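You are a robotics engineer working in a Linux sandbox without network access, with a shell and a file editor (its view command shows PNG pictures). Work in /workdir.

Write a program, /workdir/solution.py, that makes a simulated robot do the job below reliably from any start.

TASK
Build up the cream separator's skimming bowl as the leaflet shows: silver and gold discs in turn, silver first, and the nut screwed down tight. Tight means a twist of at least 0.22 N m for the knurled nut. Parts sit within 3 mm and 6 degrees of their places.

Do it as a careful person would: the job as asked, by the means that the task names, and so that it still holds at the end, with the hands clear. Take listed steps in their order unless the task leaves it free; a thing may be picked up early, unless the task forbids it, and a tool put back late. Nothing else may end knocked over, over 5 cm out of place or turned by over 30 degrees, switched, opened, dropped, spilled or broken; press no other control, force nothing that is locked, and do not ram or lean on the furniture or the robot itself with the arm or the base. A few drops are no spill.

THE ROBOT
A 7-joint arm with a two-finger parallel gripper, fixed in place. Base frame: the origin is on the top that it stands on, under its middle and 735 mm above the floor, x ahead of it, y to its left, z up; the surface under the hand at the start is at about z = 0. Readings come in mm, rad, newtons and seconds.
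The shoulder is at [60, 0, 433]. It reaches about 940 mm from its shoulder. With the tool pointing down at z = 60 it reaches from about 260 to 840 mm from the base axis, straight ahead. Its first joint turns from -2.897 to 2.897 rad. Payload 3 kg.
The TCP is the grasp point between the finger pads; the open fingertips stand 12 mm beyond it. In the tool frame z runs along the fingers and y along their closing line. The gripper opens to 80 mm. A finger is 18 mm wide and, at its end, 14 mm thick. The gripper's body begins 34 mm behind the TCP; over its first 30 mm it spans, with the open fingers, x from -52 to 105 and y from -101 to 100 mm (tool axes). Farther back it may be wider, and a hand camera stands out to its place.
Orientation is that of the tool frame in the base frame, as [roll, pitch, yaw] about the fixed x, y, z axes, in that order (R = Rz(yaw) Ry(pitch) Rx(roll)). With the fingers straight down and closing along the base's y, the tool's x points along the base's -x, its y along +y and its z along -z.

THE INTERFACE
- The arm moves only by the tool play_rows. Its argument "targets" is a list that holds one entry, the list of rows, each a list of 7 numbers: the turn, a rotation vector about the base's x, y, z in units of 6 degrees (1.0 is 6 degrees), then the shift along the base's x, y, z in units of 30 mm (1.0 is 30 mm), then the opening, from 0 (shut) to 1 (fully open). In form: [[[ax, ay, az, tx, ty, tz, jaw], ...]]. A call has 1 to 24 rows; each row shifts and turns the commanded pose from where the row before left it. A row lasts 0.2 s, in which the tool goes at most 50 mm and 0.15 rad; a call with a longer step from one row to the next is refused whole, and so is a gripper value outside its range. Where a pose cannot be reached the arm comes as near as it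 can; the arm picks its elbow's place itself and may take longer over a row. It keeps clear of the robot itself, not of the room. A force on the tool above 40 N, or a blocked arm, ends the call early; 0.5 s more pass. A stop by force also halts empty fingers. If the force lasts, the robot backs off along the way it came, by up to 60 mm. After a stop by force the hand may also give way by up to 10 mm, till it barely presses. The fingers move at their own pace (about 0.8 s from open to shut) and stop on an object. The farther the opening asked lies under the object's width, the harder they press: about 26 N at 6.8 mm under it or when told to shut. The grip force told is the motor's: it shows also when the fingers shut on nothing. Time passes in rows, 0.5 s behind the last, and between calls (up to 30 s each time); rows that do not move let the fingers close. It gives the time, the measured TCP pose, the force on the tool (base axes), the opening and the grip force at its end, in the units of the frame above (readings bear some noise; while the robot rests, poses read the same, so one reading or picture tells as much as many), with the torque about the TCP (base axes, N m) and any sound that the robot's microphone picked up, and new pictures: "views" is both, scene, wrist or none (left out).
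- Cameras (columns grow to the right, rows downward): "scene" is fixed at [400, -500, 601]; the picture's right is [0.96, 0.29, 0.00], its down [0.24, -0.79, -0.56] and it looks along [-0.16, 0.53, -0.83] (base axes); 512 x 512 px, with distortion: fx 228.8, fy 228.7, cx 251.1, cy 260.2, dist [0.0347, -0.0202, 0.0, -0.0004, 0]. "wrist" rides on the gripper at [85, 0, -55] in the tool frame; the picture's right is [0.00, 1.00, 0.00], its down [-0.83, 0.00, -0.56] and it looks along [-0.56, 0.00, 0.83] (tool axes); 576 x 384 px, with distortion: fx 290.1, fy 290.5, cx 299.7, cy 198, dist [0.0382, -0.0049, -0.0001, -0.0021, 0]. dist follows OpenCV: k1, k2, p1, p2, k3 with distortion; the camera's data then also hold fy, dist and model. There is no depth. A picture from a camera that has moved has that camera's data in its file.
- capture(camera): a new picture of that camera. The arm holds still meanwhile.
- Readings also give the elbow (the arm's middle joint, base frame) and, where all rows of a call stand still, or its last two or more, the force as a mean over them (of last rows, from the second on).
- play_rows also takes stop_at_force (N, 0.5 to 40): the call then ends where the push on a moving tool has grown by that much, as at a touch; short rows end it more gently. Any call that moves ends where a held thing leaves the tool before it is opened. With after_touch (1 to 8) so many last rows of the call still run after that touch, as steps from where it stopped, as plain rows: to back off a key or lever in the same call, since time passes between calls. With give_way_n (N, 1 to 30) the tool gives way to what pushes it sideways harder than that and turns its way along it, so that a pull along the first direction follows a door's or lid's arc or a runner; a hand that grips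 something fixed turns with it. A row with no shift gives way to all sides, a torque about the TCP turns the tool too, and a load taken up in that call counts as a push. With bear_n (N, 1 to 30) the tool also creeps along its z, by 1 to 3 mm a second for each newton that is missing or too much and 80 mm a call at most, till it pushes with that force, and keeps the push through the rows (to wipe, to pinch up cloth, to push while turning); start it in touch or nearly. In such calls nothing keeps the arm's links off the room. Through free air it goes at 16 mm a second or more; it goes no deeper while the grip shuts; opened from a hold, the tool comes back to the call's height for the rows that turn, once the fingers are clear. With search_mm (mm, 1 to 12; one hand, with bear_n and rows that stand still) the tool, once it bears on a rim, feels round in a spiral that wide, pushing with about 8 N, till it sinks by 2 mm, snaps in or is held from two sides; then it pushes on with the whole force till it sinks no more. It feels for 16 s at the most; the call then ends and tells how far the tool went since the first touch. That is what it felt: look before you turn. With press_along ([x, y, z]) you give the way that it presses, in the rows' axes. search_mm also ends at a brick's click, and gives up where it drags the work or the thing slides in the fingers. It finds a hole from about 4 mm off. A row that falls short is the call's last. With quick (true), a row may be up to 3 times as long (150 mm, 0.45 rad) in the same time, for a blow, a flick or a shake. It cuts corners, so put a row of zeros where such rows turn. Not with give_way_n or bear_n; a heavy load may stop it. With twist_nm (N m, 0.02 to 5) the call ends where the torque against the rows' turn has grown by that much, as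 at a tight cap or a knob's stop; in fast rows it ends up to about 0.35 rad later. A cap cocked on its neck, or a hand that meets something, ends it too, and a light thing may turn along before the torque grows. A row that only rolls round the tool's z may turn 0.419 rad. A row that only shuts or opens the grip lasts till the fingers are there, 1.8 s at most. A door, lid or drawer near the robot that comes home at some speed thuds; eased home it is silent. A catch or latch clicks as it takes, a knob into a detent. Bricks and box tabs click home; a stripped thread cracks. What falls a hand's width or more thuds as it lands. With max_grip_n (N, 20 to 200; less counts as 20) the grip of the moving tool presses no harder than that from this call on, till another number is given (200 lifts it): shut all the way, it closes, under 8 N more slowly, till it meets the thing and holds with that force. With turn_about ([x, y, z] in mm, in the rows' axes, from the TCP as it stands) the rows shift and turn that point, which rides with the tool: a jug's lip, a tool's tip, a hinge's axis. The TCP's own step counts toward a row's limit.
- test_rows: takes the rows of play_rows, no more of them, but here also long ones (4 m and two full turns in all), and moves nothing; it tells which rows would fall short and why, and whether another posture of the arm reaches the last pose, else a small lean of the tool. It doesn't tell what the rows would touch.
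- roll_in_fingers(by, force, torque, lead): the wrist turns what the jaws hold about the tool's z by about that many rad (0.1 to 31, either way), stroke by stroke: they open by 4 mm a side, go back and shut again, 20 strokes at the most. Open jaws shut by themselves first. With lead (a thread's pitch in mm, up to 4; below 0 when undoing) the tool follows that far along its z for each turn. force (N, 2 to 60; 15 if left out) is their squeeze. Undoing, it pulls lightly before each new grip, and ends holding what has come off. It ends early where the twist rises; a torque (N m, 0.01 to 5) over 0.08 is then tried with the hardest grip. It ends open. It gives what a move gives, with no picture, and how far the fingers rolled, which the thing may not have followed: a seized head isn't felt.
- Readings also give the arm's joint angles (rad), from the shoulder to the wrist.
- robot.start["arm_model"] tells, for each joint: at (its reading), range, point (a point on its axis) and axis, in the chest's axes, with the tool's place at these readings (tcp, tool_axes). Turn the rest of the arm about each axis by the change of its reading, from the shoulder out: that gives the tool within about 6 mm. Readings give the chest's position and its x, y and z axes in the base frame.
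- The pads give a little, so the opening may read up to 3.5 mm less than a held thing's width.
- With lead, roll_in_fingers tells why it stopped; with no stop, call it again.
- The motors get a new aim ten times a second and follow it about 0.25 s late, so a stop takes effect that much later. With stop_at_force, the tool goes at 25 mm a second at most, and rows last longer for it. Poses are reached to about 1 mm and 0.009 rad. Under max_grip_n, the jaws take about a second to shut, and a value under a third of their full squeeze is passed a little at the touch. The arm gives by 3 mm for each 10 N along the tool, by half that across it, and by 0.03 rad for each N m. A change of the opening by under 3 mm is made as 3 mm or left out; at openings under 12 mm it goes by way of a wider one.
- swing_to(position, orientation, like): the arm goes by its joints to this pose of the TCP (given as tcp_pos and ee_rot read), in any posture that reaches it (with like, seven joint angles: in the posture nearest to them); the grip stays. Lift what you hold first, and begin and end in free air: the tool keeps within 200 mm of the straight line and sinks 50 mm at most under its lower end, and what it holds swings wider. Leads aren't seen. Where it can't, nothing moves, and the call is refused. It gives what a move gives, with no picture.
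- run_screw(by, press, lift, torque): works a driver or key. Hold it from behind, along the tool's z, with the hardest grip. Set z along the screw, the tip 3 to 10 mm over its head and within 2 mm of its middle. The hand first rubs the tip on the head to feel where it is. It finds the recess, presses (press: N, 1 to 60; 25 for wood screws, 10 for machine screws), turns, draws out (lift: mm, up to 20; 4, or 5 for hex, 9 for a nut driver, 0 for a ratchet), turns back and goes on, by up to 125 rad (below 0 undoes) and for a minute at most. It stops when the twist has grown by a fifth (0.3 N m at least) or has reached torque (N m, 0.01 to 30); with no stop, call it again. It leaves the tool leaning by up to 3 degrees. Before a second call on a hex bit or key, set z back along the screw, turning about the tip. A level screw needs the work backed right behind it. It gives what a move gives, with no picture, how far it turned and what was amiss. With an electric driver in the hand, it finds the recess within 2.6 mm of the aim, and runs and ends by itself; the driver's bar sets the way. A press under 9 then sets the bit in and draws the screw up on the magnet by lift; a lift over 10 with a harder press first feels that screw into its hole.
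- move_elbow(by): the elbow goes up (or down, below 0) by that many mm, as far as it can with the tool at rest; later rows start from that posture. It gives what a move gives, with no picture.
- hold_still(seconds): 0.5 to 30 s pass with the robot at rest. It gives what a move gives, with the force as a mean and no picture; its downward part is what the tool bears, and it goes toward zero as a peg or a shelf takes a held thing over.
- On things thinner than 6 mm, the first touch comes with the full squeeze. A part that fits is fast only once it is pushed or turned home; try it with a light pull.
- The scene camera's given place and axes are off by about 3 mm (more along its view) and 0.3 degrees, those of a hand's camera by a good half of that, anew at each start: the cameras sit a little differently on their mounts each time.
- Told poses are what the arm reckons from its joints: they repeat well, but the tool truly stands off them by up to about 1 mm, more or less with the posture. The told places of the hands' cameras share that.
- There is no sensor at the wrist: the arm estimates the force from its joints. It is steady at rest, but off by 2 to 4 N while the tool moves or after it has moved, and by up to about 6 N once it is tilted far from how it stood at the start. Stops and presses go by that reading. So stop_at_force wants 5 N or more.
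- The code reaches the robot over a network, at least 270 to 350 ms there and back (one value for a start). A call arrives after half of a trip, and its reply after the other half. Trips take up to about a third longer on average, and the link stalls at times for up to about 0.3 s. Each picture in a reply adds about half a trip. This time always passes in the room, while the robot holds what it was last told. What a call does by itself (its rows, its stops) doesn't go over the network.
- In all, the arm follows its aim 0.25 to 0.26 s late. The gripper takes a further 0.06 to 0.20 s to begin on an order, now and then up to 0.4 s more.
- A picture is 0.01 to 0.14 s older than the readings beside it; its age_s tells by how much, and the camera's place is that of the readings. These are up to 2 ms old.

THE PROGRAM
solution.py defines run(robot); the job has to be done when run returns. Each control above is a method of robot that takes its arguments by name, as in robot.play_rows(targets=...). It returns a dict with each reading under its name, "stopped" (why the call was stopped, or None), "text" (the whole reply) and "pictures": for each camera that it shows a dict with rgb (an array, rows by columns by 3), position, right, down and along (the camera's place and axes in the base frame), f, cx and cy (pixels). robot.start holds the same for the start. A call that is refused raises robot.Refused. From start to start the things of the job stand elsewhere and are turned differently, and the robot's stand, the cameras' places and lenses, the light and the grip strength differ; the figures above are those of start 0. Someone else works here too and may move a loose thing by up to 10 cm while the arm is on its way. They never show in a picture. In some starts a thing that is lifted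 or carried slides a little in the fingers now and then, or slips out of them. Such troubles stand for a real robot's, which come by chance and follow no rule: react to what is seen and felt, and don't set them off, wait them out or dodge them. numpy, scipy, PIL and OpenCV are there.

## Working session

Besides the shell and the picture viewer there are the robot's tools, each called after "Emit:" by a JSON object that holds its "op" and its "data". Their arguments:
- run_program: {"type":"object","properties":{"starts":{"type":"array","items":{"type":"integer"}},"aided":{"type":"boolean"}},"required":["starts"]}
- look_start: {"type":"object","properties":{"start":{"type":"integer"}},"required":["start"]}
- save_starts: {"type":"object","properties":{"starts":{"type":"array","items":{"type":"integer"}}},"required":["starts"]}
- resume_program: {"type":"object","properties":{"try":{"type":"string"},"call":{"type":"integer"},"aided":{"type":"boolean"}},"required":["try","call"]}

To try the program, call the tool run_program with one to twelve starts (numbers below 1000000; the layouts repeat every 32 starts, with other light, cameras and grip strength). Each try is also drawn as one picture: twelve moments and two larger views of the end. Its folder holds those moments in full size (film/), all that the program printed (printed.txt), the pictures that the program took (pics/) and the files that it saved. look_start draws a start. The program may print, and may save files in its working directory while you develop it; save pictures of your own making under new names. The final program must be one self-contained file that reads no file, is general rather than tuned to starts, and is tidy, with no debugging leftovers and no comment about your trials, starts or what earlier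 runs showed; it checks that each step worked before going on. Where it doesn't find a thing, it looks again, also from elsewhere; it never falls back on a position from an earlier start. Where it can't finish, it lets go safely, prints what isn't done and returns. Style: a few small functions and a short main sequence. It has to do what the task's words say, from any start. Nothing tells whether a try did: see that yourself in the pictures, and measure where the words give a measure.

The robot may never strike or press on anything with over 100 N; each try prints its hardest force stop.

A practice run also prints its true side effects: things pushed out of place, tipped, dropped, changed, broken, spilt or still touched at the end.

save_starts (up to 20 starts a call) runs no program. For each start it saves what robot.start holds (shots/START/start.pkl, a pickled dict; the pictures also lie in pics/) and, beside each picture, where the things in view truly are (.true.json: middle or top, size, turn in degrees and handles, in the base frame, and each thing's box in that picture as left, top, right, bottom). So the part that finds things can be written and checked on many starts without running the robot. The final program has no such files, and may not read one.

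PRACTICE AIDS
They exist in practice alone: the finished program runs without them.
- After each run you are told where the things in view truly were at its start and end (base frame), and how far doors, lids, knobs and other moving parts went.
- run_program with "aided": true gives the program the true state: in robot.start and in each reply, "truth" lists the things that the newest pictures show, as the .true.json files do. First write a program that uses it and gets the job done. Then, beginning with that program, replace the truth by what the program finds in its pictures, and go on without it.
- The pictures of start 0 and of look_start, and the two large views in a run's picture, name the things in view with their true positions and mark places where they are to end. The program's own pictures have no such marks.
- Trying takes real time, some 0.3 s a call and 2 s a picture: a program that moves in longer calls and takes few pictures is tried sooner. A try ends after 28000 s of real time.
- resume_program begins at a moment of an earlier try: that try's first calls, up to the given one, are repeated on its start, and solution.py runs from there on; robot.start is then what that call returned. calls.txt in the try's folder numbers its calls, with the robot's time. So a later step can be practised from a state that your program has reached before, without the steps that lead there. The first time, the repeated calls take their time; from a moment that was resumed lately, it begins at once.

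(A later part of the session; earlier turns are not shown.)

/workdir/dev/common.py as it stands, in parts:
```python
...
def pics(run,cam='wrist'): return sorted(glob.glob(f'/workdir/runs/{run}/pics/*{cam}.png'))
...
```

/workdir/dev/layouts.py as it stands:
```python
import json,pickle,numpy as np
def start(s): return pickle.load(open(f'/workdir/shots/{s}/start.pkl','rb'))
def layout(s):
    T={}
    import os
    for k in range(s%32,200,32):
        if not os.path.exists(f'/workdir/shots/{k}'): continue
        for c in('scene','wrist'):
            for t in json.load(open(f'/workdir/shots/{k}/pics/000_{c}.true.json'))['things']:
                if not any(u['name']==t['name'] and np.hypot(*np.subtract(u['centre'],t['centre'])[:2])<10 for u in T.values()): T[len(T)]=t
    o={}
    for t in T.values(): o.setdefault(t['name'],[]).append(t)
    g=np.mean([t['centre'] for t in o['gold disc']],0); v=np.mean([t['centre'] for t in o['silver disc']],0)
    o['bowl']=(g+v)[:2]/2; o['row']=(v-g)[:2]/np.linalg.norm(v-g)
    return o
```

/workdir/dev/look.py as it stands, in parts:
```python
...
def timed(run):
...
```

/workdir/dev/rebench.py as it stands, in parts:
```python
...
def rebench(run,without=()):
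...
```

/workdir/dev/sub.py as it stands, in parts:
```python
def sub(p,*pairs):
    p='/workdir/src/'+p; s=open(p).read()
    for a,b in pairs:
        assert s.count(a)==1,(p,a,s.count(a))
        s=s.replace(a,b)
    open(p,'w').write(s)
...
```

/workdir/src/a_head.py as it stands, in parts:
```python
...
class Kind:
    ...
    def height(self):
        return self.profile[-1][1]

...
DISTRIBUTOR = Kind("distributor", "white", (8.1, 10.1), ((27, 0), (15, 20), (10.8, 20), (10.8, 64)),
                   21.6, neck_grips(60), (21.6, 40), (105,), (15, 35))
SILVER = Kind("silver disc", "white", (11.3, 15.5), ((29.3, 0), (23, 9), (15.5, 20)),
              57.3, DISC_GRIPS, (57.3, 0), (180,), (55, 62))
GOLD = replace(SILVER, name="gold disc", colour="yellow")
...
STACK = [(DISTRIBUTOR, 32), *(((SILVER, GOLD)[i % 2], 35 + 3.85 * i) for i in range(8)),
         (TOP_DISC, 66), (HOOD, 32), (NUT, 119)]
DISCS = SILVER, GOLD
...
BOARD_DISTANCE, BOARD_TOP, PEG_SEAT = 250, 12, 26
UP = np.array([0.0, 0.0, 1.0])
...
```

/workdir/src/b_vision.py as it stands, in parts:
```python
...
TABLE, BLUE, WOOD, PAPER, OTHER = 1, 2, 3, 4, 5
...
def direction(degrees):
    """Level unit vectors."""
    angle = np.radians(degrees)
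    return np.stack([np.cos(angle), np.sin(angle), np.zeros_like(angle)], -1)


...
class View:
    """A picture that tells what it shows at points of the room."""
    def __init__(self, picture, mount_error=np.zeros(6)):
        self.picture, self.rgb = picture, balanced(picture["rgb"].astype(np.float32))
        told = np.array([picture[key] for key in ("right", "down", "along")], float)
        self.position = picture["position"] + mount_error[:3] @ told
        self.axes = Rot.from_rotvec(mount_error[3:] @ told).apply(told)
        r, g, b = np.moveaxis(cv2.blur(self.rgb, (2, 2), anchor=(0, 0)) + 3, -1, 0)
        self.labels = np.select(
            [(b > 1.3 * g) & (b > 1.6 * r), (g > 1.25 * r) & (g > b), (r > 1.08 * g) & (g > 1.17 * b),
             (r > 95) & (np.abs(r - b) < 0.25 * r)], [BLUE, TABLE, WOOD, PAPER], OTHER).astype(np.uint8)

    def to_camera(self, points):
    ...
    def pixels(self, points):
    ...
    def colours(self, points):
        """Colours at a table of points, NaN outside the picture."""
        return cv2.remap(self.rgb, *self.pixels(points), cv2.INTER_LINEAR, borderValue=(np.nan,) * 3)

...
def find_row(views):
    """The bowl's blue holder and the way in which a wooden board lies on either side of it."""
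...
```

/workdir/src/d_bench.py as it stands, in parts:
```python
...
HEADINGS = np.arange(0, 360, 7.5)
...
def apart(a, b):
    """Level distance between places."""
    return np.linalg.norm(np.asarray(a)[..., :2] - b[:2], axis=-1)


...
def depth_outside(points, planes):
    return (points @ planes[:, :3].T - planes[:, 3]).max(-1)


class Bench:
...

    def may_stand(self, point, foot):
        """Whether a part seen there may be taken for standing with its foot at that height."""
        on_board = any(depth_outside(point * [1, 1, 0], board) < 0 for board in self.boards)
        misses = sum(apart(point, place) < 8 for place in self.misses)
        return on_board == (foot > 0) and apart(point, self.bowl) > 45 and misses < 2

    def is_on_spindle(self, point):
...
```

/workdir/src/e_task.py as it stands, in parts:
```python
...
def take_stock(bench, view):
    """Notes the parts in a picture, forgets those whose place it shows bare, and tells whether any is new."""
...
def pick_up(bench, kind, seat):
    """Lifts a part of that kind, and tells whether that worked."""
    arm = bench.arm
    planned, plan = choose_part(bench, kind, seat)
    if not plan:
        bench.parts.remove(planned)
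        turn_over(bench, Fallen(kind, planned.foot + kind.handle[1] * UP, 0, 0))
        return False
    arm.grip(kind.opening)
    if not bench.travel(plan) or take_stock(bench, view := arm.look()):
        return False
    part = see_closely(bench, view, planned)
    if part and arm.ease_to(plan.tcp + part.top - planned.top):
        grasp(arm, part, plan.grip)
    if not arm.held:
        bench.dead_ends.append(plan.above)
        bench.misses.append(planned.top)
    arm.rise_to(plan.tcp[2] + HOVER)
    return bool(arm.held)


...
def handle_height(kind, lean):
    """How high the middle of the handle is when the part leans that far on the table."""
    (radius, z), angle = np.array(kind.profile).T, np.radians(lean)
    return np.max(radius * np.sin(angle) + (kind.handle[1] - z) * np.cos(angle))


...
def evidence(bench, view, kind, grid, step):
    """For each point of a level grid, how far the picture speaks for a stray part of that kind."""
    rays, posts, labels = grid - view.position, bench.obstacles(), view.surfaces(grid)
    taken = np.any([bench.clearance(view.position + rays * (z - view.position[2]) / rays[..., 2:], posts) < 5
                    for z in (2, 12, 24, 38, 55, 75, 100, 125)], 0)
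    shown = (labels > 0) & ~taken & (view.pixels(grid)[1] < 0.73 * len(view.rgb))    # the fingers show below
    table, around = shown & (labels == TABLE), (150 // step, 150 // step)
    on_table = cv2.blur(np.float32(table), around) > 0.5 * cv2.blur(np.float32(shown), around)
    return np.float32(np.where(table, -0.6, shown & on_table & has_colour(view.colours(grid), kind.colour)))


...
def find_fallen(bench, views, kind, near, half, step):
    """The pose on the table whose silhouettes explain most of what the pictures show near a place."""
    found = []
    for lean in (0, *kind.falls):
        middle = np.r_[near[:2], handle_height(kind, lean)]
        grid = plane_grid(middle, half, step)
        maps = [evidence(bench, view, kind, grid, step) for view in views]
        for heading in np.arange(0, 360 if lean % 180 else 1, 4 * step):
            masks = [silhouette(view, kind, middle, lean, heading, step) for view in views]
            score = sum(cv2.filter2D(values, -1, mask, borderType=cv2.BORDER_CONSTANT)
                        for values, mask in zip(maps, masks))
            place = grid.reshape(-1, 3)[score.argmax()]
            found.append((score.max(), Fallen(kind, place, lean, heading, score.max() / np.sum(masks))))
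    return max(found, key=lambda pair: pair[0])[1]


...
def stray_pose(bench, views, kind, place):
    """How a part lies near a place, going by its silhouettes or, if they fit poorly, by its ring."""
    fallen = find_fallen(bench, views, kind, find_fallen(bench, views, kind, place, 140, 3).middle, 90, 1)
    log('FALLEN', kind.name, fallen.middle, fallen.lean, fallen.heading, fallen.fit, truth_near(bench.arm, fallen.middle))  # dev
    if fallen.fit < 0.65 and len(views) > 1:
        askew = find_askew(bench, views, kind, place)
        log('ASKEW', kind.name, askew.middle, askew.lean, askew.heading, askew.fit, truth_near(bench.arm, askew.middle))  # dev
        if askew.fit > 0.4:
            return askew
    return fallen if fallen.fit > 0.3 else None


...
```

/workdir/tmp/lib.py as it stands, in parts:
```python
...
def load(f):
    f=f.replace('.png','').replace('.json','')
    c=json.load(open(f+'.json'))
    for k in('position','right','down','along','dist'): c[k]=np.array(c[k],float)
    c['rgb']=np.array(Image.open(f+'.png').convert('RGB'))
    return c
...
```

```bash
cd /workdir; for d in runs/0[0-4]*_start*; do if [ -f $d/log.txt ]; then grep -A3 "SLIPPED [a-z]" $d/log.txt | grep "SLIPPED [a-z]\|LANDED" | cut -c1-170 | sed "s|^|$(basename $d) |"; fi; done | grep -v "^04[01]\|^037" | cut -c1-190 | head -120
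```

```text
017_start26 225 SLIPPED at [428.5, 104.1, 61.7] F[-1.7, -1.9, 2.3] w18.6 stopped in row 2: the held thing left the tool 
026_start26 460 SLIPPED top disc at [548.0, 419.9, 165.7] F[1.2, -0.6, -1.1] w0.0 the held thing left the tool ['heard: thud']
026_start26 557 SLIPPED nut at [495.5, 209.4, 193.6] F[-1.6, 0.6, 0.7] w0.0 the held thing left the tool ['heard: thud']
026_start26 560 LANDED (((428.00 203.00 9.00) 180 (0.00 17.00)))
026_start5 461 SLIPPED hood at [622.4, -19.1, 131.8] F[-1.3, -1.1, 0.3] w0.0 stopped in row 5: the held thing left the tool 
026_start5 479 SLIPPED hood at [628.2, -30.7, 145.4] F[-0.1, 0.9, 0.1] w13.2 stopped in row 6: the held thing left the tool 
031_start5 869 SLIPPED distributor at [455.8, 147.9, 110.3] F[-1.5, 0.4, 0.8] w0.0 stopped in row 4: the held thing left the tool 
031_start5 1031 SLIPPED silver disc at [391.8, 178.3, 63.0] F[0.8, 2.4, -2.4] w23.5 stopped in row 4: the held thing left the tool 
032_start3 464 SLIPPED nut at [463.7, 262.7, 113.2] F[0.1, 2.2, 1.3] w0.0 stopped in row 7: the held thing left the tool ['heard: thud']
032_start3 568 SLIPPED nut at [469.5, 255.2, 113.1] F[0.5, 0.7, 1.3] w0.0 stopped in row 7: the held thing left the tool ['heard: thud']
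032_start3 669 SLIPPED nut at [464.2, 261.8, 73.2] F[0.2, 0.7, 1.4] w0.0 stopped in row 5: the held thing left the tool 
032_start5 197 SLIPPED hood at [560.4, -34.6, 202.8] F[-1.7, -1.2, -0.9] w0.0 the held thing left the tool ['heard: thud']
033_start12 474 SLIPPED hood at [176.4, 608.4, 161.5] F[-1.2, -1.4, -1.4] w0.0 stopped in row 7: the held thing left the tool 
033_start5 556 SLIPPED nut at [127.2, -188.7, 112.0] F[0.1, 1.5, -2.9] w0.0 stopped in row 7: the held thing left the tool 
033_start7 84 SLIPPED distributor at [268.4, 749.6, 110.2] F[0.9, 0.9, -1.6] w0.0 stopped in row 4: the held thing left the tool 
033_start7 539 SLIPPED nut at [439.4, 375.3, 86.1] F[0.6, 0.3, -1.7] w7.0 stopped in row 6: the held thing left the tool 
033_start7 608 SLIPPED nut at [516.2, 477.3, 224.3] F[2.3, 1.4, 2.5] w0.0 the held thing left the tool ['heard: thud']
034_start48 495 SLIPPED hood at [136.2, 421.4, 124.4] F[-0.7, -0.5, -1.1] w3.2 stopped in row 4: the held thing left the tool 
034_start48 554 SLIPPED nut at [231.6, 284.5, 82.6] F[-0.1, 0.8, -1.2] w0.0 stopped in row 5: the held thing left the tool 
034_start48 839 SLIPPED nut at [105.5, 471.8, 90.9] F[0.9, -0.4, -0.6] w0.0 stopped in row 5: the held thing left the tool 
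034_start53 457 SLIPPED top disc at [177.0, 466.3, 115.9] F[4.2, 0.2, -0.9] w0.0 stopped in row 6: the held thing left the tool 
034_start55 485 SLIPPED hood at [313.5, 415.0, 229.5] F[-0.5, -2.5, -0.3] w3.6 the held thing left the tool 
034_start55 488 LANDED (((425.00 551.00 34.00) 115 (-23.00 90.00)))
034_start55 538 SLIPPED hood at [434.4, 568.2, 142.2] F[-1.7, 0.9, 0.4] w44.0 stopped in row 7: the held thing left the tool 
034_start55 632 SLIPPED nut at [81.3, 342.7, 71.7] F[-2.6, -1.4, -1.8] w3.6 stopped in row 5: the held thing left the tool 
034_start60 87 SLIPPED distributor at [199.4, 552.4, 156.5] F[0.8, -0.2, -1.9] w0.0 stopped in row 7: the held thing left the tool 
034_start60 542 SLIPPED nut at [498.9, 100.8, 102.5] F[0.5, 0.3, -1.8] w0.0 stopped in row 7: the held thing left the tool 
036_start68 454 SLIPPED top disc at [92.2, 314.3, 111.6] F[-2.1, -0.2, -0.3] w0.0 stopped in row 6: the held thing left the tool 
036_start71 486 SLIPPED hood at [468.5, 508.4, 134.7] F[0.3, -0.8, 0.2] w0.0 stopped in row 5: the held thing left the tool 
036_start90 85 SLIPPED distributor at [334.0, 394.9, 106.6] F[-2.7, -0.9, -0.3] w0.0 stopped in row 4: the held thing left the tool 
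036_start90 106 SLIPPED distributor at [335.5, 397.3, 156.0] F[-1.7, -1.0, 1.8] w0.0 stopped in row 7: the held thing left the tool 
042_start206 603 SLIPPED silver disc at [46.5, 425.5, 42.0] F[1.8, 1.8, -0.3] w5.3 stopped in row 3: the held thing left the tool 
042_start206 625 SLIPPED silver disc at [49.9, 425.9, 41.8] F[1.7, 0.4, -0.1] w0.0 stopped in row 3: the held thing left the tool 
042_start206 647 SLIPPED silver disc at [54.4, 425.2, 41.9] F[-0.6, 0.0, -1.0] w0.0 stopped in row 3: the held thing left the tool 
```

```bash
cd /workdir; grep -n "# dev$" src/*.py | cut -c1-220; cat dev/common.py; cat dev/rebench.py; cat dev/mk_res.py; cat dev/t_ask.py
```

```text
src/b_vision.py:160:    log('calibrated', len(views), fit[:5], np.degrees(fit[5:8]), fit[8], 'rms', (np.vstack(rows) @ fit - np.concatenate(values))[7:].std())  # dev
src/c_arm.py:79:        log_reply(self, aim)  # dev
src/c_arm.py:82:            log('SLIPPED', kind.name, reply)  # dev
src/c_arm.py:134:            log('REFUSED', tcp, joints, 'from', self.joints)  # dev
src/d_bench.py:90:        log('fixtures', self.bowl, self.turn, self.leaflet_pose, wall, tin)  # dev
src/d_bench.py:95:        self.leaflet_pose = x, y, turn; log('leaflet', x, y, turn)  # dev
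src/d_bench.py:162:        log('plan', foot, grips[choice[best]], 'h', heading[best], 'gap', gap[best], 'spare', spare[best], 'n', np.isfinite(cost).sum())  # dev
src/d_bench.py:182:                log('route', len(stops), 'size', size, 'margin', margin) if size or margin < 8 else 0  # dev
src/d_bench.py:184:        log('NO ROUTE', start, goal, margin)  # dev
src/e_task.py:38:    log_stock(bench, seen)  # dev
src/e_task.py:104:    log('stock', [(p.kind.name[:4], p.top[:2]) for p in bench.parts])  # dev
src/e_task.py:131:    log('again', part.kind.name, part.top, ring.centre, ring.seen, ring.swell, ring.alike, truth_near(bench.arm, ring.centre))  # dev
src/e_task.py:140:        log('NOT THERE', truth_near(arm, part.top))  # dev
src/e_task.py:145:    log('grasp', arm.width, ring and (ring.centre - part.top, ring.seen, ring.swell), truth_near(arm, part.top))  # dev
src/e_task.py:182:    log('in hand', slide, ring and (ring.seen, ring.swell - held.ring.swell), 'err', truth_error(arm, view.to_room(held.top) + slide))  # dev
src/e_task.py:195:    log('STUCK', kind.name, arm.reply)  # dev
src/e_task.py:225:    log('LANDED', [(t['centre'], t['tilt'], t['foot_top_z']) for t in arm.truth if kind.name in t['name']])  # dev
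src/e_task.py:235:        log('on spindle', kind.name, ring and (ring.centre - guess, ring.seen, ring.swell), truth_near(bench.arm, guess))  # dev
src/e_task.py:339:            log('WAY', kind.name, fallen.lean, '->', lean, 'tilts', take.grip[0] - side * fallen.lean, put[0], 'slant', take.tool[2, 1], spot)  # dev
src/e_task.py:354:    log('TAKEN', arm.reply, take.tcp)  # dev
src/e_task.py:364:    log('PUT', arm.reply, plan.tcp)  # dev
src/e_task.py:375:    log('CANDIDATE', kind.name, fallen.middle, fallen.fit, [(r.centre, r.seen) for r in rings if not bench.is_known(r.centre)][:2])  # dev
src/e_task.py:382:    log('FALLEN', kind.name, fallen.middle, fallen.lean, fallen.heading, fallen.fit, truth_near(bench.arm, fallen.middle))  # dev
src/e_task.py:385:        log('ASKEW', kind.name, askew.middle, askew.lean, askew.heading, askew.fit, truth_near(bench.arm, askew.middle))  # dev
src/e_task.py:464:    finish_log(arm)  # dev
import sys,glob,json,time; sys.path.insert(0,'/workdir/tmp'); sys.path.insert(0,'/workdir/dev')
from lib import load,project,save,tile,rect
exec(''.join(open(f).read() for f in sorted(glob.glob('/workdir/src/[a-e]_*.py'))))
def log(*a): pass
log_reply=log_stock=log
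np.set_printoptions(precision=2,suppress=True,linewidth=200)
def pics(run,cam='wrist'): return sorted(glob.glob(f'/workdir/runs/{run}/pics/*{cam}.png'))
def sheet(fs,n=4,k=0.7,name='a.png',crop=None):
    ims=[]
    for f in fs:
        im=load(f)['rgb']
        if crop: im=im[crop[0]:crop[1],crop[2]:crop[3]]
        im=cv2.resize(im,None,fx=k,fy=k,interpolation=cv2.INTER_AREA); cv2.putText(im,f.split('/')[-3][4:]+' '+f.split('/')[-1][:3],(3,15),0,0.5,(255,255,0),1); ims.append(im)
    save(tile(ims,n),name)
exec(open('/workdir/dev/look.py').read().split("if __name__")[0].replace('from common import *',"exec(open('/workdir/dev/common.py').read())"))
from layouts import start
class Rb: pass
def nums(s): return np.array(re.findall(r'-?\d+\.?\d*',s),float)
def rebench(run,without=()):
    r=Rb(); r.start=start(int(run.split('start')[1])%32); arm=Arm(r); L=open(f'/workdir/runs/{run}/log.txt').read()
    fx=re.findall(r'fixtures (.*)',L)[-1]; n=nums(fx); g=globals(); keep={k:g[k] for k in('find_row','find_leaflet','find_wall','find_tin')}
    g['find_row']=lambda v:((n[0],n[1],n[3]),1); g['find_leaflet']=lambda *a:(tuple(n[4:7]),1); g['find_wall']=lambda *a:450; g['find_tin']=lambda *a:(n[11:14] if len(n)>12 else None)
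    b=Bench(arm,[],list(STACK)); g.update(keep); b.solids[0]=n[7:11][None]
    b.bowl[:2]=nums(re.search(r'calibrated \d+ \[(.*?)\]',L).group(1))[:2]; arm.mount_error=mount(run)
    K={k.name[:4]:k for k,_ in STACK}
    for name,xy in re.findall(r'\((\w+) +\[(.*?)\]\)',re.search(r'stock (.*)',L).group(1)):
        k=K[name.ljust(4)] if name.ljust(4) in K else K[name]; p=Part(k,np.r_[nums(xy),26*(k in DISCS)+k.height])
        if k in DISCS: b.posts+=[(*p.top[:2],10,47),(*p.top[:2],14.5,36)]
        if k not in without: b.parts.append(p)
    return b
# usage: mk_res.py N_DONE:LOGRUN ...  -> x_res.py: goes on with the next part from a resumed moment
exec(open('/workdir/dev/rebench.py').read())
L=lambda a: np.array(a).tolist(); out={}
for a in sys.argv[1:]:
    n,run=a.split(':'); b=rebench(run,without=[k for k,_ in STACK]); s=start(int(run.split('start')[1])%32)
    out[run]=dict(n=int(n),model={k:L(v) for k,v in s['arm_model'].items()},chest=L(s['chest position']),me=L(b.arm.mount_error),posts=L(b.posts),turn=float(b.turn),bowl=L(b.bowl),leaflet=L(b.leaflet),solids=[L(x) for x in b.solids],boards=[L(x) for x in b.boards])
open('/workdir/dev/x_res.py','w').write(f'''

CASES = {out}
def run(robot):
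    reply = robot.start
    print('resumed after:', reply['stopped'])
    c = min(CASES.values(), key=lambda c: apart(reply['tcp_pos'], np.array(c['bowl'])))
    robot.start = dict(reply, arm_model=c['model']); robot.start["chest position"] = c['chest']
    arm = Arm(robot); arm.opening = arm.width; arm.mount_error = np.array(c['me'])
    bench = Bench.__new__(Bench)
    bench.arm, bench.parts, bench.todo, bench.dead_ends, bench.misses = arm, [], STACK[c['n']:], [], []
    bench.posts, bench.turn, bench.bowl, bench.leaflet = [tuple(p) for p in c['posts']], c['turn'], np.array(c['bowl']), np.array(c['leaflet'])
    bench.solids, bench.boards = [np.array(a) for a in c['solids']], [np.array(a) for a in c['boards']]
    for kind, seat in STACK[:c['n']]: bench.posts += Part(kind, bench.bowl + (seat + kind.height) * UP).cylinders()
    arm.grip(70); arm.rise_to(250)
    for a, k in ((0, 0), (-250, 0), (250, 0), (0, 150), (0, -150)):
        if view := bench.look_at(bench.bowl + a * direction(bench.turn) + k * direction(bench.turn + 90)): take_stock(bench, view)
    try:
        build_in(bench, *bench.todo[0]); print("done")
    except Trouble as e:
        print(e)
    withdraw(arm)
''')
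exec(open('/workdir/dev/rebench.py').read())
import time
def find_askew(views, kind, near):
    found=[]
    for lean, heading in [(0,0),*product((12,24,36,48),range(0,360,30))]:
        axes=leaning(heading,lean)
        for rise in np.arange(-30,31,2):
            grid=near+plane_grid(rise*UP,50,1.25)@axes.T
            each=[ring_contrast(v,kind,grid,1.25) for v in views]; score=np.mean(each,0)
            i=score.argmax(); found.append((score.max(),grid.reshape(-1,3)[i].round(1),lean,heading,[round(float(e.ravel()[i])) for e in each]))
    return sorted(found,key=lambda f:-f[0])
for run,kind,c in (('1026',DISTRIBUTOR,[292,518,64]),('1034',GOLD,[169,442,25])):
    ME=mount('039_start'+run); c=np.array(c,float); V=[]
    for f in pics('038_start'+run):
        k=int(f.split('/')[-1].split('_')[0])
        if k>(31 if run=='1026' else 78):
            v=View(load(f),ME); u,w=v.pixels(c)
            if 40<u<536 and 30<w<280: V.append((k,v))
    print(run,[(k,int(np.linalg.norm(v.position-c))) for k,v in V])
    D=dict(V)
    near=[k for k,v in V if np.linalg.norm(v.position-c)<260]
    for ks in (near[:3],near[3:6],near[-3:]):
        t=time.time(); r=find_askew([D[k] for k in ks],kind,c); print(ks,round(time.time()-t,1),r[:2])
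```

```bash
cd /workdir; cat dev/x_drops.py; cat dev/dr.py; cat tmp/lib.py; ls runs | awk -F_ '{print $1}' | uniq -c | tr '\n' ' '
```

```text
def drop(bench, kind, seat, rng):
    arm = bench.arm
    plan = bench.plan(*placing(bench, kind, arm.held.grip, seat))
    route = bench.route(plan.above)
    goal = arm.model.forward(route[0][None])[0][0]
    arm.swing(arm.joints + rng.uniform(0, 0.8) * (route[0] - arm.joints))
    d = (goal - arm.tcp) / np.linalg.norm(goal - arm.tcp) * rng.uniform(0, 12) / 30
    rows = [[0, 0, 0, *d, 0]] + [[0, 0, 0, *d, kind.opening / 80]] * 3
    arm.held, arm.opening = None, kind.opening
    arm.note(arm.robot.play_rows(targets=[np.array(rows).tolist()]))
    log('SLIPPED (test)', kind.name, arm.reply)
    arm.rise_to(CLEAR); take_stock(bench, arm.look())
    log('LANDED', [(t['centre'], t['tilt']) for t in robot_truth(arm) if kind.name in t['name'] and (kind not in DISCS or t['tilt'] or t['centre'][2] != 36)])

def get(bench, kind, seat):
    for _ in range(5):
        search(bench, [bench.arm.tcp])
        with suppress(Slipped):
            if pick_up(bench, kind, seat): return
        bench.arm.rise_to(CLEAR); take_stock(bench, bench.arm.look())
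    raise Trouble('no pick')

def run(robot):
    arm = Arm(robot); bench = survey(arm, list(STACK)); out = []
    rng = np.random.default_rng(int(abs(arm.joints).sum() * 1e4) + SEED)
    for kind in KINDS:
        seat = dict(STACK)[kind]
        bench.todo[:] = [(kind, seat)] * (4 if kind in DISCS else 1)
        try:
            get(bench, kind, seat)
            for n in range(COUNT):
                drop(bench, kind, seat, rng)
                if kind in DISCS and len(bench.todo) > 1:
                    search(bench, [arm.tcp])
                    for p in bench.parts:
                        if p.kind is kind and p.foot[2] > 5 and len(bench.todo) > 1 and any(o.kind is kind and o.foot[2] < 5 for o in bench.parts):
                            bench.posts += p.cylinders(); bench.parts = [o for o in bench.parts if o is not p]; bench.todo.pop()
                get(bench, kind, seat)
                out.append(kind.name[:3] + '+'); log('RESULT ok')
            spot = bench.free_spots()[-1]
            set_down(bench, spot + (10 if kind in DISCS else 0) * UP, [arm.held.grip], kind.opening, HOVER)
            take_stock(bench, arm.look())
        except (Trouble, Slipped) as e:
            out.append(kind.name[:3] + '-'); log('RESULT fail', str(e))
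            withdraw(arm); break
    print(*out)
SEED, COUNT, KINDS = 0, 2, (HOOD, NUT, TOP_DISC, DISTRIBUTOR)

def robot_truth(arm): return arm.robot.capture(camera='scene').get('truth') or arm.truth
import sys,glob,re
only=len(sys.argv)>2
for d in sorted(glob.glob(f'/workdir/runs/{sys.argv[1]}_*')):
    print('==',d.split('/')[-1],open(d+'/printed.txt').read().strip().split('\n')[-1][:110])
    ev=[]; t0=0; head=''
    for l in open(d+'/log.txt'):
        l=l.strip(); w=l.split()
        if len(w)<2: continue
        if 'SLIPPED (test)' in l: head=f'{w[0]} {w[3][:4]}'; ev=[]; t0=int(w[0])
        elif w[1]=='SLIPPED': ev.append('slip!')
        elif w[1]=='LANDED': head+=' '+re.sub(r'\.00','',l.split('LANDED')[1])[:60]
        elif w[1]=='CANDIDATE' and float(w[-1])>0.3: ev.append('c')
        elif w[1]=='FALLEN': m=re.search(r'\] (\S+) (\S+) (\S+)',l); ev.append(f'F{float(m.group(1)):.0f}/{float(m.group(3)):.1f}')
        elif w[1]=='WAY': ev.append('>'+re.search(r'-> (\S+)',l).group(1))
        elif w[1] in('TAKEN','PUT') and 'stopped' in l: ev.append(w[1][0]+'!')
        elif w[1]=='PUSH': ev.append('push')
        elif 'passed its limit' in l and w[1]=='.': ev.append('40N')
        elif w[1]=='RESULT':
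            if not only or w[2]!='ok' or ev: print(' ',head,' '.join(ev)[:90],'=>',' '.join(w[2:])[:22],int(w[0])-t0,'s')
            head=''; ev=[]
import json,numpy as np,cv2
from PIL import Image
def load(f):
    f=f.replace('.png','').replace('.json','')
    c=json.load(open(f+'.json'))
    for k in('position','right','down','along','dist'): c[k]=np.array(c[k],float)
    c['rgb']=np.array(Image.open(f+'.png').convert('RGB'))
    return c
def project(c,P):
    d=np.asarray(P,float)-c['position']
    z=d@c['along']; x=d@c['right']/z; y=d@c['down']/z
    k1,k2,p1,p2,k3=c['dist']; r=x*x+y*y; g=1+k1*r+k2*r*r+k3*r**3
    xd=x*g+2*p1*x*y+p2*(r+2*x*x); yd=y*g+p1*(r+2*y*y)+2*p2*x*y
    return np.stack([c['f']*xd+c['cx'],c['fy']*yd+c['cy']],-1)
def rect(c,xy,z,half=40,res=0.125):
    g=np.arange(-half,half,res)+res/2
    X,Y=np.meshgrid(xy[0]+g,xy[1]-g)
    uv=project(c,np.stack([X,Y,X*0+z],-1)).astype(np.float32)
    return cv2.remap(c['rgb'],uv[...,0],uv[...,1],cv2.INTER_CUBIC)
def side(c,xy,z0,z1,half=45,res=0.125):
    d=np.array([xy[0],xy[1],0])-c['position']; d[2]=0; d/=np.linalg.norm(d); t=np.array([d[1],-d[0],0])
    g=np.arange(-half,half,res)+res/2; zz=np.arange(z1,z0,-res)
    G,Z=np.meshgrid(g,zz)
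    P=np.array([xy[0],xy[1],0])+G[...,None]*t+Z[...,None]*np.array([0,0,1])
    uv=project(c,P).astype(np.float32)
    im=cv2.remap(c['rgb'],uv[...,0],uv[...,1],cv2.INTER_CUBIC)
    for z in range(int(np.ceil(z0/10)*10),int(z1),10):
        y=int((z1-z)/res); cv2.line(im,(0,y),(im.shape[1],y),(255,255,0),1); cv2.putText(im,str(z),(2,y-2),0,0.5,(255,255,0),1)
    for x in range(-int(half//10*10),int(half),10):
        u=int((x+half)/res); cv2.line(im,(u,0),(u,im.shape[0]),(0,255,255),1)
    return im
def grid(im,half,res,step=5):
    im=im.copy()
    for r in range(step,int(half),step):
        for a in range(0,360,30):
            cv2.ellipse(im,(int(half/res),int(half/res)),(int(r/res),int(r/res)),0,a-3,a+3,(0,255,255),1)
    return im
def save(im,f): Image.fromarray(np.ascontiguousarray(im)).save('/workdir/tmp/'+f)
def tile(ims,n):
    h=max(i.shape[0] for i in ims); w=max(i.shape[1] for i in ims)
    o=np.zeros((h*((len(ims)+n-1)//n),w*n,3),np.uint8)
    for k,i in enumerate(ims): o[k//n*h:k//n*h+i.shape[0],k%n*w:k%n*w+i.shape[1]]=i
    return o
def ray(c,uv):
    K=np.array([[c['f'],0,c['cx']],[0,c['fy'],c['cy']],[0,0,1]])
    n=cv2.undistortPoints(np.array(uv,float).reshape(-1,1,2),K,c['dist']).reshape(-1,2)
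    return n[:,:1]*c['right']+n[:,1:]*c['down']+c['along']
def onplane(c,uv,z):
    d=ray(c,uv); return c['position']+d*((z-c['position'][2])/d[:,2:])
def tri(obs):
    A=np.zeros((3,3));b=np.zeros(3)
    for c,uv in obs:
        d=ray(c,uv)[0]; d/=np.linalg.norm(d); M=np.eye(3)-np.outer(d,d); A+=M; b+=M@c['position']
    return np.linalg.solve(A,b)
def xygrid(im,xy,half,res,step=50):
    im=im.copy()
    for x in range(int(np.ceil((xy[0]-half)/step)*step),int(xy[0]+half),step):
        u=int((x-xy[0]+half)/res); cv2.line(im,(u,0),(u,im.shape[0]),(0,200,200),1); cv2.putText(im,str(x),(u+2,12),0,0.4,(255,255,0),1)
    for y in range(int(np.ceil((xy[1]-half)/step)*step),int(xy[1]+half),step):
        v=int((xy[1]+half-y)/res); cv2.line(im,(0,v),(im.shape[1],v),(0,200,200),1); cv2.putText(im,str(y),(2,v-2),0,0.4,(255,255,0),1)
    return im
      1 002       1 004       1 005       1 006       1 007       1 008       1 009       1 010      12 011       1 012       1 013       1 014       4 015       4 016      12 017       1 018       1 019       1 020       4 021       1 022       1 023       1 024       1 025      12 026       2 027       2 028       4 029       1 030       6 031       6 032      12 033      12 034       1 035      12 036       1 037      11 038       2 039       1 040       1 041       8 042 
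```

```bash
cd /workdir/dev; cat > t_wood.py <<'EOF'
exec(open('/workdir/dev/rebench.py').read())
# colours of the boards' wood against those of gold discs, in the survey pictures
W=[];G=[];S=[]
for run in ['042_start20%d'%i for i in range(8)]+['036_start68','036_start71','034_start48','034_start55']:
    b=rebench(run); w=[];g=[];s=[]
    for f in pics(run)[:9]:
        v=View(load(f),b.arm.mount_error)
        for side in (-1,1):
            c=b.bowl+side*250*direction(b.turn)+12*UP
            if v.pixels(c)[1]<260 and v.position[2]>250 and apart(c,v.position)<150:
                pts=np.array([[c+a*direction(b.turn)+k*direction(b.turn+90) for a,k in [(t,0) for t in range(-60,61,4)]+[(0,t) for t in range(-60,61,4)]]])
                w.append(v.colours(pts)[0])
                for p in b.parts:
                    if p.kind in DISCS and apart(p.top,c)<100:
                        pts=np.array([p.foot+r*direction(HEADINGS)+z*UP for r,z in((26,4),(22,10),(18,16),(13,20))])
                        (g if p.kind is GOLD else s).append(v.colours(pts).reshape(-1,3))
    def st(a):
        if not a: return ''
        a=np.vstack(a); a=a[~np.isnan(a).any(1)]+5
        return f"g/r {np.percentile(a[:,1]/a[:,0],[5,25,50,75,95])} b/g {np.percentile(a[:,2]/a[:,1],[5,50,95])}"
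    print(run,'\n  wood',st(w),'\n  gold',st(g),'\n  silv',st(s))
EOF
python t_wood.py
```

```text
042_start200 
  wood g/r [0.78 0.79 0.8  0.81 0.83] b/g [0.72 0.73 0.76] 
  gold g/r [0.58 0.72 0.87 1.02 1.23] b/g [0.27 0.5  0.86] 
  silv g/r [0.85 0.94 1.07 1.33 1.54] b/g [0.77 0.9  1.03]
042_start201 
  wood g/r [0.8  0.81 0.82 0.83 0.85] b/g [0.71 0.73 0.78] 
  gold g/r [0.6  0.73 0.9  1.07 1.32] b/g [0.28 0.5  0.82] 
  silv g/r [0.85 0.96 1.08 1.26 1.54] b/g [0.75 0.92 0.99]
042_start202 
  wood g/r [0.8  0.82 0.83 0.84 0.85] b/g [0.72 0.74 0.78] 
  gold g/r [0.61 0.73 0.94 1.14 1.31] b/g [0.29 0.52 0.8 ] 
  silv g/r [0.85 0.95 1.1  1.33 1.53] b/g [0.73 0.9  1.  ]
042_start203 
  wood g/r [0.8  0.82 0.83 0.84 0.85] b/g [0.72 0.73 0.75] 
  gold g/r [0.6  0.72 0.93 1.1  1.33] b/g [0.27 0.51 0.77] 
  silv g/r [0.87 0.97 1.11 1.33 1.52] b/g [0.75 0.9  1.01]
042_start204 
  wood g/r [0.78 0.81 0.82 0.83 0.84] b/g [0.72 0.73 0.76] 
  gold g/r [0.61 0.71 0.9  1.06 1.29] b/g [0.29 0.5  0.78] 
  silv g/r [0.84 0.95 1.09 1.29 1.49] b/g [0.73 0.91 1.  ]
042_start205 
  wood g/r [0.8  0.82 0.82 0.83 0.85] b/g [0.71 0.73 0.78] 
  gold g/r [0.59 0.71 0.93 1.1  1.29] b/g [0.29 0.52 0.79] 
  silv g/r [0.84 0.93 1.1  1.35 1.59] b/g [0.72 0.88 1.03]
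042_start206 
  wood g/r [0.77 0.79 0.8  0.82 0.84] b/g [0.71 0.73 0.76] 
  gold g/r [0.58 0.68 0.87 1.06 1.32] b/g [0.26 0.5  0.78] 
  silv g/r [0.82 0.95 1.08 1.34 1.59] b/g [0.73 0.91 1.01]
042_start207 
  wood g/r [0.8  0.81 0.82 0.83 0.85] b/g [0.71 0.72 0.75] 
  gold g/r [0.6  0.69 0.91 1.08 1.31] b/g [0.28 0.51 0.76] 
  silv g/r [0.83 0.95 1.1  1.34 1.59] b/g [0.73 0.9  1.03]
036_start68 
  wood g/r [0.81 0.83 0.84 0.85 0.86] b/g [0.72 0.73 0.77] 
  gold g/r [0.62 0.74 0.94 1.05 1.29] b/g [0.28 0.51 0.77] 
  silv g/r [0.85 0.96 1.11 1.34 1.52] b/g [0.72 0.9  1.01]
036_start71 
  wood g/r [0.79 0.8  0.82 0.82 0.84] b/g [0.71 0.73 0.76] 
  gold g/r [0.6  0.73 0.91 1.06 1.29] b/g [0.28 0.5  0.79] 
  silv g/r [0.82 0.94 1.08 1.3  1.5 ] b/g [0.73 0.91 1.01]
034_start48 
  wood g/r [0.79 0.8  0.81 0.83 0.84] b/g [0.71 0.73 0.78] 
  gold g/r [0.6  0.69 0.92 1.06 1.31] b/g [0.26 0.5  0.77] 
  silv g/r [0.83 0.97 1.11 1.35 1.56] b/g [0.73 0.9  1.04]
034_start55 
  wood g/r [0.82 0.83 0.84 0.85 0.87] b/g [0.72 0.74 0.79] 
  gold g/r [0.63 0.73 0.94 1.11 1.33] b/g [0.3  0.52 0.78] 
  silv g/r [0.84 0.93 1.09 1.32 1.51] b/g [0.72 0.91 0.99]
```

```bash
cd /workdir; cat dev/sub.py; cat dev/layouts.py | head -30; ls shots | head -50 | tr '\n' ' '; sed -n 1,30p dev/t_cand.py; ls dev
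```

```text
def sub(p,*pairs):
    p='/workdir/src/'+p; s=open(p).read()
    for a,b in pairs:
        assert s.count(a)==1,(p,a,s.count(a))
        s=s.replace(a,b)
    open(p,'w').write(s)
def between(p,start,end,new):
    p='/workdir/src/'+p; s=open(p).read()
    a=s.index(start); b=s.index(end,a+1) if end else len(s)
    open(p,'w').write(s[:a]+new+s[b:])
import json,pickle,numpy as np
def start(s): return pickle.load(open(f'/workdir/shots/{s}/start.pkl','rb'))
def layout(s):
    T={}
    import os
    for k in range(s%32,200,32):
        if not os.path.exists(f'/workdir/shots/{k}'): continue
        for c in('scene','wrist'):
            for t in json.load(open(f'/workdir/shots/{k}/pics/000_{c}.true.json'))['things']:
                if not any(u['name']==t['name'] and np.hypot(*np.subtract(u['centre'],t['centre'])[:2])<10 for u in T.values()): T[len(T)]=t
    o={}
    for t in T.values(): o.setdefault(t['name'],[]).append(t)
    g=np.mean([t['centre'] for t in o['gold disc']],0); v=np.mean([t['centre'] for t in o['silver disc']],0)
    o['bowl']=(g+v)[:2]/2; o['row']=(v-g)[:2]/np.linalg.norm(v-g)
    return o
0 1 10 11 12 13 14 15 16 17 18 19 2 20 21 22 23 24 25 26 27 28 29 3 30 31 32 33 34 35 36 37 38 39 4 5 6 7 8 9 exec(open('/workdir/dev/rebench.py').read())
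def cands(b,view,kind,step=1.25):
    grid=plane_grid([*view.position[:2],kind.height+10],1.0*view.position[2],step)
    score=ring_contrast(view,kind,grid,step); peaks=(score==maximum_filter(score,15))&(score>5)
    out=[]
    for g,s in sorted(zip(grid[peaks],score[peaks]),key=lambda p:-p[1])[:25]:
        if b.is_drawing(view,g) or any(np.linalg.norm(view.pixels(g)-view.pixels(p.top))<12 for p in b.parts): continue
        r=fit_ring(view,kind,g); out.append((g.round()[:2].tolist(),round(float(s)),round(r.seen,2),round(r.swell,1),bool(r.alike)))
    return out
if __name__=='__main__':
    b=rebench('039_start1034'); b.parts=[p for p in b.parts if not(p.kind is GOLD and apart(p.top,np.array([185,275]))<20)]
    for f in pics('038_start1034'):
        k=int(f.split('/')[-1].split('_')[0])
        if k in (106,109,116,119,132,135,145,149):
            v=View(load(f),b.arm.mount_error); print(k,cands(b,v,GOLD)[:3]); 
            fl=find_fallen(b,[v],GOLD,v.position,360,4); print('    fallen',fl.middle.round(),round(fl.fit,2))
    for kind in (DISTRIBUTOR,SILVER,TOP_DISC,HOOD,NUT):
        print(kind.name,[ (cands(b,View(load(f),b.arm.mount_error),kind) or [None])[0] for f in pics('038_start1034') if int(f.split('/')[-1][:3]) in (106,116,119,149)])
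arm0.py
common.py
dn.py
dr.py
ev.sh
feas.py
ih.sh
kin.py
layouts.py
look.py
mk_res.py
near.py
rebench.py
sub.py
t_27.py
t_ask.py
t_cal.py
t_cand.py
t_cock.py
t_col.py
t_col2.py
t_ev.py
t_fall.py
t_far.py
t_feas.py
t_fp.py
t_h.py
t_lay.py
t_lf.py
t_lie.py
t_prof.py
t_ring.py
t_ring2.py
t_seat.py
t_ud.py
t_way.py
t_wood.py
x1.py
x_cock.py
x_disc.py
x_drop.py
x_drops.py
x_near.py
x_ref.py
x_res.py
x_topple.py
x_torque.py
x_trim.py
```

```bash
cd /workdir; cat > dev/t_row.py <<'EOF'
exec(open('/workdir/dev/rebench.py').read())
from layouts import layout
out=[]
for s in range(40):
    st=start(s); p,sc=find_row([View(st['pictures']['scene'])]); 
    try: e=np.linalg.norm(p[:2]-layout(s)['bowl']) if p is not None else -1
    except Exception: e=-2
    out.append(f'{s}:{sc:.2f}/{e:.0f}')
print(' '.join(out))
EOF
cd dev; python t_row.py; cd ..; python - <<'EOF'
exec(open('dev/sub.py').read())
sub('b_vision.py',("""        self.labels = np.select(
            [(b > 1.3 * g) & (b > 1.6 * r), (g > 1.25 * r) & (g > b), (r > 1.08 * g) & (g > 1.17 * b),
             (r > 95) & (np.abs(r - b) < 0.25 * r)], [BLUE, TABLE, WOOD, PAPER], OTHER).astype(np.uint8)
""","""        tests = {BLUE: (b > 1.3 * g) & (b > 1.6 * r), TABLE: (g > 1.25 * r) & (g > b),
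                 WOOD: (np.abs(g / r - 0.82) < 0.1) & (np.abs(b / g - 0.75) < 0.1),
                 PAPER: (r > 95) & (np.abs(r - b) < 0.25 * r)}
        self.labels = np.select(list(tests.values()), list(tests), OTHER).astype(np.uint8)
"""))
EOF
cd dev; python t_row.py
```

```text
0:1.00/7 1:0.45/15 2:1.00/12 3:1.00/7 4:1.00/4 5:0.50/15 6:1.00/6 7:0.50/17 8:1.00/12 9:0.75/12 10:1.00/10 11:1.00/11 12:1.00/4 13:0.90/13 14:1.00/17 15:1.00/14 16:0.90/10 17:1.00/14 18:0.90/15 19:1.00/6 20:1.00/11 21:0.50/17 22:1.00/13 23:1.00/11 24:0.45/6 25:0.40/5 26:1.00/12 27:0.95/10 28:1.00/7 29:0.90/8 30:0.45/12 31:0.65/5 32:1.00/8 33:1.00/7 34:1.00/18 35:0.90/16 36:1.00/11 37:0.65/7 38:1.00/12 39:0.85/14
0:1.00/7 1:0.40/6 2:1.00/17 3:0.95/7 4:1.00/4 5:0.50/15 6:1.00/13 7:0.40/7 8:1.00/12 9:0.75/15 10:1.00/20 11:1.00/11 12:1.00/4 13:0.90/14 14:1.00/17 15:1.00/14 16:0.90/12 17:1.00/14 18:0.90/14 19:1.00/6 20:1.00/8 21:0.50/9 22:1.00/10 23:1.00/10 24:0.35/10 25:0.35/68 26:1.00/12 27:1.00/10 28:1.00/12 29:0.90/7 30:0.45/12 31:0.65/10 32:1.00/8 33:1.00/9 34:1.00/17 35:0.80/16 36:1.00/10 37:0.60/1 38:1.00/12 39:0.85/14
```

```bash
cd /workdir; python - <<'EOF'
exec(open('dev/sub.py').read())
sub('b_vision.py',("""WOOD: (np.abs(g / r - 0.82) < 0.1) & (np.abs(b / g - 0.75) < 0.1),
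                 PAPER:""","""WOOD: (r > 1.08 * g) & (g > 1.17 * b) & (b > 0.62 * g), PAPER:"""))
EOF
cd dev; python t_row.py
```

```text
0:1.00/7 1:0.45/15 2:1.00/17 3:1.00/9 4:1.00/4 5:0.50/15 6:1.00/6 7:0.50/16 8:1.00/12 9:0.75/15 10:1.00/17 11:1.00/11 12:1.00/4 13:0.90/14 14:1.00/17 15:1.00/14 16:0.90/8 17:1.00/14 18:0.90/15 19:1.00/6 20:1.00/8 21:0.50/8 22:1.00/10 23:1.00/12 24:0.35/10 25:0.40/3 26:1.00/12 27:0.95/10 28:1.00/12 29:0.90/8 30:0.45/11 31:0.65/8 32:1.00/8 33:1.00/7 34:1.00/18 35:0.90/12 36:1.00/11 37:0.65/7 38:1.00/12 39:0.85/14
```

```bash
cd /workdir; python - <<'EOF'
exec(open('dev/sub.py').read())
sub('d_bench.py',("""    def may_stand(self, point, foot):
        \"\"\"Whether a part seen there may be taken for standing with its foot at that height.\"\"\"
        on_board = any(depth_outside(point * [1, 1, 0], board) < 0 for board in self.boards)
        misses = sum(apart(point, place) < 8 for place in self.misses)
        return on_board == (foot > 0) and apart(point, self.bowl) > 45 and misses < 2
""","""    def ground(self, point):
        \"\"\"The height of the board or the table under a point.\"\"\"
        return BOARD_TOP * any(depth_outside(point * [1, 1, 0], board) < 0 for board in self.boards)

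    def may_stand(self, point, foot):
        \"\"\"Whether a part seen there may be taken for standing with its foot at that height.\"\"\"
        misses = sum(apart(point, place) < 8 for place in self.misses)
        return (self.ground(point) > 0) == (foot > 0) and apart(point, self.bowl) > 45 and misses < 2
"""))
sub('e_task.py',("for z in (2, 12, 24, 38, 55, 75, 100, 125)], 0)","for z in (13, 24, 38, 55, 75, 100, 125)], 0)"),
("""    table, around = shown & (labels == TABLE), (150 // step, 150 // step)
    on_table = cv2.blur(np.float32(table), around) > 0.5 * cv2.blur(np.float32(shown), around)
    return np.float32(np.where(table, -0.6,""","""    bare, around = shown & np.isin(labels, (TABLE, WOOD)), (150 // step, 150 // step)
    on_table = cv2.blur(np.float32(bare), around) > 0.5 * cv2.blur(np.float32(shown), around)
    return np.float32(np.where(bare, -0.6,"""),
("middle = np.r_[near[:2], handle_height(kind, lean)]","middle = np.r_[near[:2], bench.ground(near) + handle_height(kind, lean)]"),
("The pose on the table whose","The pose on the table or a board whose"),
("if askew.fit > 0.4:","if askew.fit > 0.48:"),
("""        bench.parts.remove(planned)
""","""        bench.parts.remove(planned)
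        bench.misses.append(planned.top)
"""))
EOF
cat > dev/t_board.py <<'EOF'
exec(open('/workdir/dev/rebench.py').read())
import re
for run,kind,t0,c in (('042_start200',SILVER,470,None),('042_start205',SILVER,358,None),('042_start201',DISTRIBUTOR,85,None)):
    b=rebench(run); ME=b.arm.mount_error
    T=[(t,View(p,ME),f) for t,f,p in timed(run) if t>t0+1][:14]
    b.parts=[]; b.todo=list(STACK)
    for t,v,f in T: take_stock(b,v)
    print(run,[(p.kind.name[:4],p.top.round()[:2].tolist()) for p in b.parts])
    for t,v,f in T[:8]:
        fl=find_fallen(b,[v],kind,v.position,360,4); print('  ',t,f[-13:-10],v.position.round(),fl.middle.round(),fl.lean,round(fl.fit,2))
EOF
cd dev; python t_board.py
```

```text
042_start200 [('gold', [376.0, 85.0]), ('top ', [91.0, 335.0]), ('nut', [211.0, 398.0]), ('hood', [220.0, 313.0])]
   475 253 [319. 461. 386.] [343. 645.  20.] 180 0.5
   480 255 [333. 380. 386.] [477. 360.  20.] 180 0.08
   486 258 [332.  99. 386.] [472. 347.  32.] 180 0.09
   493 260 [333. 659. 386.] [341. 639.  32.] 180 0.82
   499 262 [143. 580. 386.] [ 23. 380.   0.] 0 0.31
   506 264 [-60. 390. 224.] [ 20. 110.   0.] 0 0.04
   506 266 [ 35. 295. 225.] [ 31. 403.   0.] 0 0.22
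   506 269 [103. 412. 225.] [ 11. 388.   0.] 0 0.42
042_start205 [('nut', [411.0, 75.0]), ('gold', [261.0, 243.0]), ('hood', [431.0, 433.0]), ('gold', [236.0, 84.0]), ('top ', [184.0, 492.0]), ('silv', [235.0, 674.0]), ('dist', [302.0, 632.0])]
   360 197 [275. 448. 268.] [231. 592.   0.] 0 0.0
   363 199 [292. 462. 384.] [276. 638.  20.] 180 0.35
   369 202 [279. 378. 384.] [527. 182.   0.] 0 0.19
   376 204 [281.  99. 384.] [ -35. -145.   12.] 0 0.0
   383 206 [278. 660. 384.] [278. 632.  32.] 180 0.4
   388 209 [205. 676. 224.] [281. 628.  20.] 180 0.33
   388 211 [245. 555. 223.] [281. 631.  32.] 180 0.3
   388 213 [362. 632. 223.] [270. 632.  20.] 180 0.33
042_start201 [('gold', [261.0, -143.0]), ('gold', [324.0, -79.0]), ('gold', [388.0, -143.0]), ('hood', [421.0, -50.0]), ('gold', [325.0, -206.0]), ('silv', [614.0, 211.0]), ('top ', [422.0, 173.0]), ('nut', [604.0, 113.0]), ('silv', [679.0, 148.0]), ('silv', [678.0, 274.0]), ('silv', [742.0, 211.0])]
   89 045 [659. 180. 386.] [711. 248.  29.] 105 0.45
   98 048 [536. 131. 226.] [ 548. -109.   17.] 105 0.12
   98 050 [441.  39. 225.] [681.  -5.  17.] 105 0.13
   98 053 [556. -28. 225.] [680. 188.  40.] 0 0.39
   125 056 [499.  35. 386.] [711. 251.  17.] 105 0.62
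   131 058 [ 306. -165.  386.] [ 534. -157.   29.] 105 0.17
   137 061 [695. 235. 386.] [711. 243.  29.] 105 0.57
   147 064 [550. 118. 226.] [ 542. -114.   17.] 105 0.1
```

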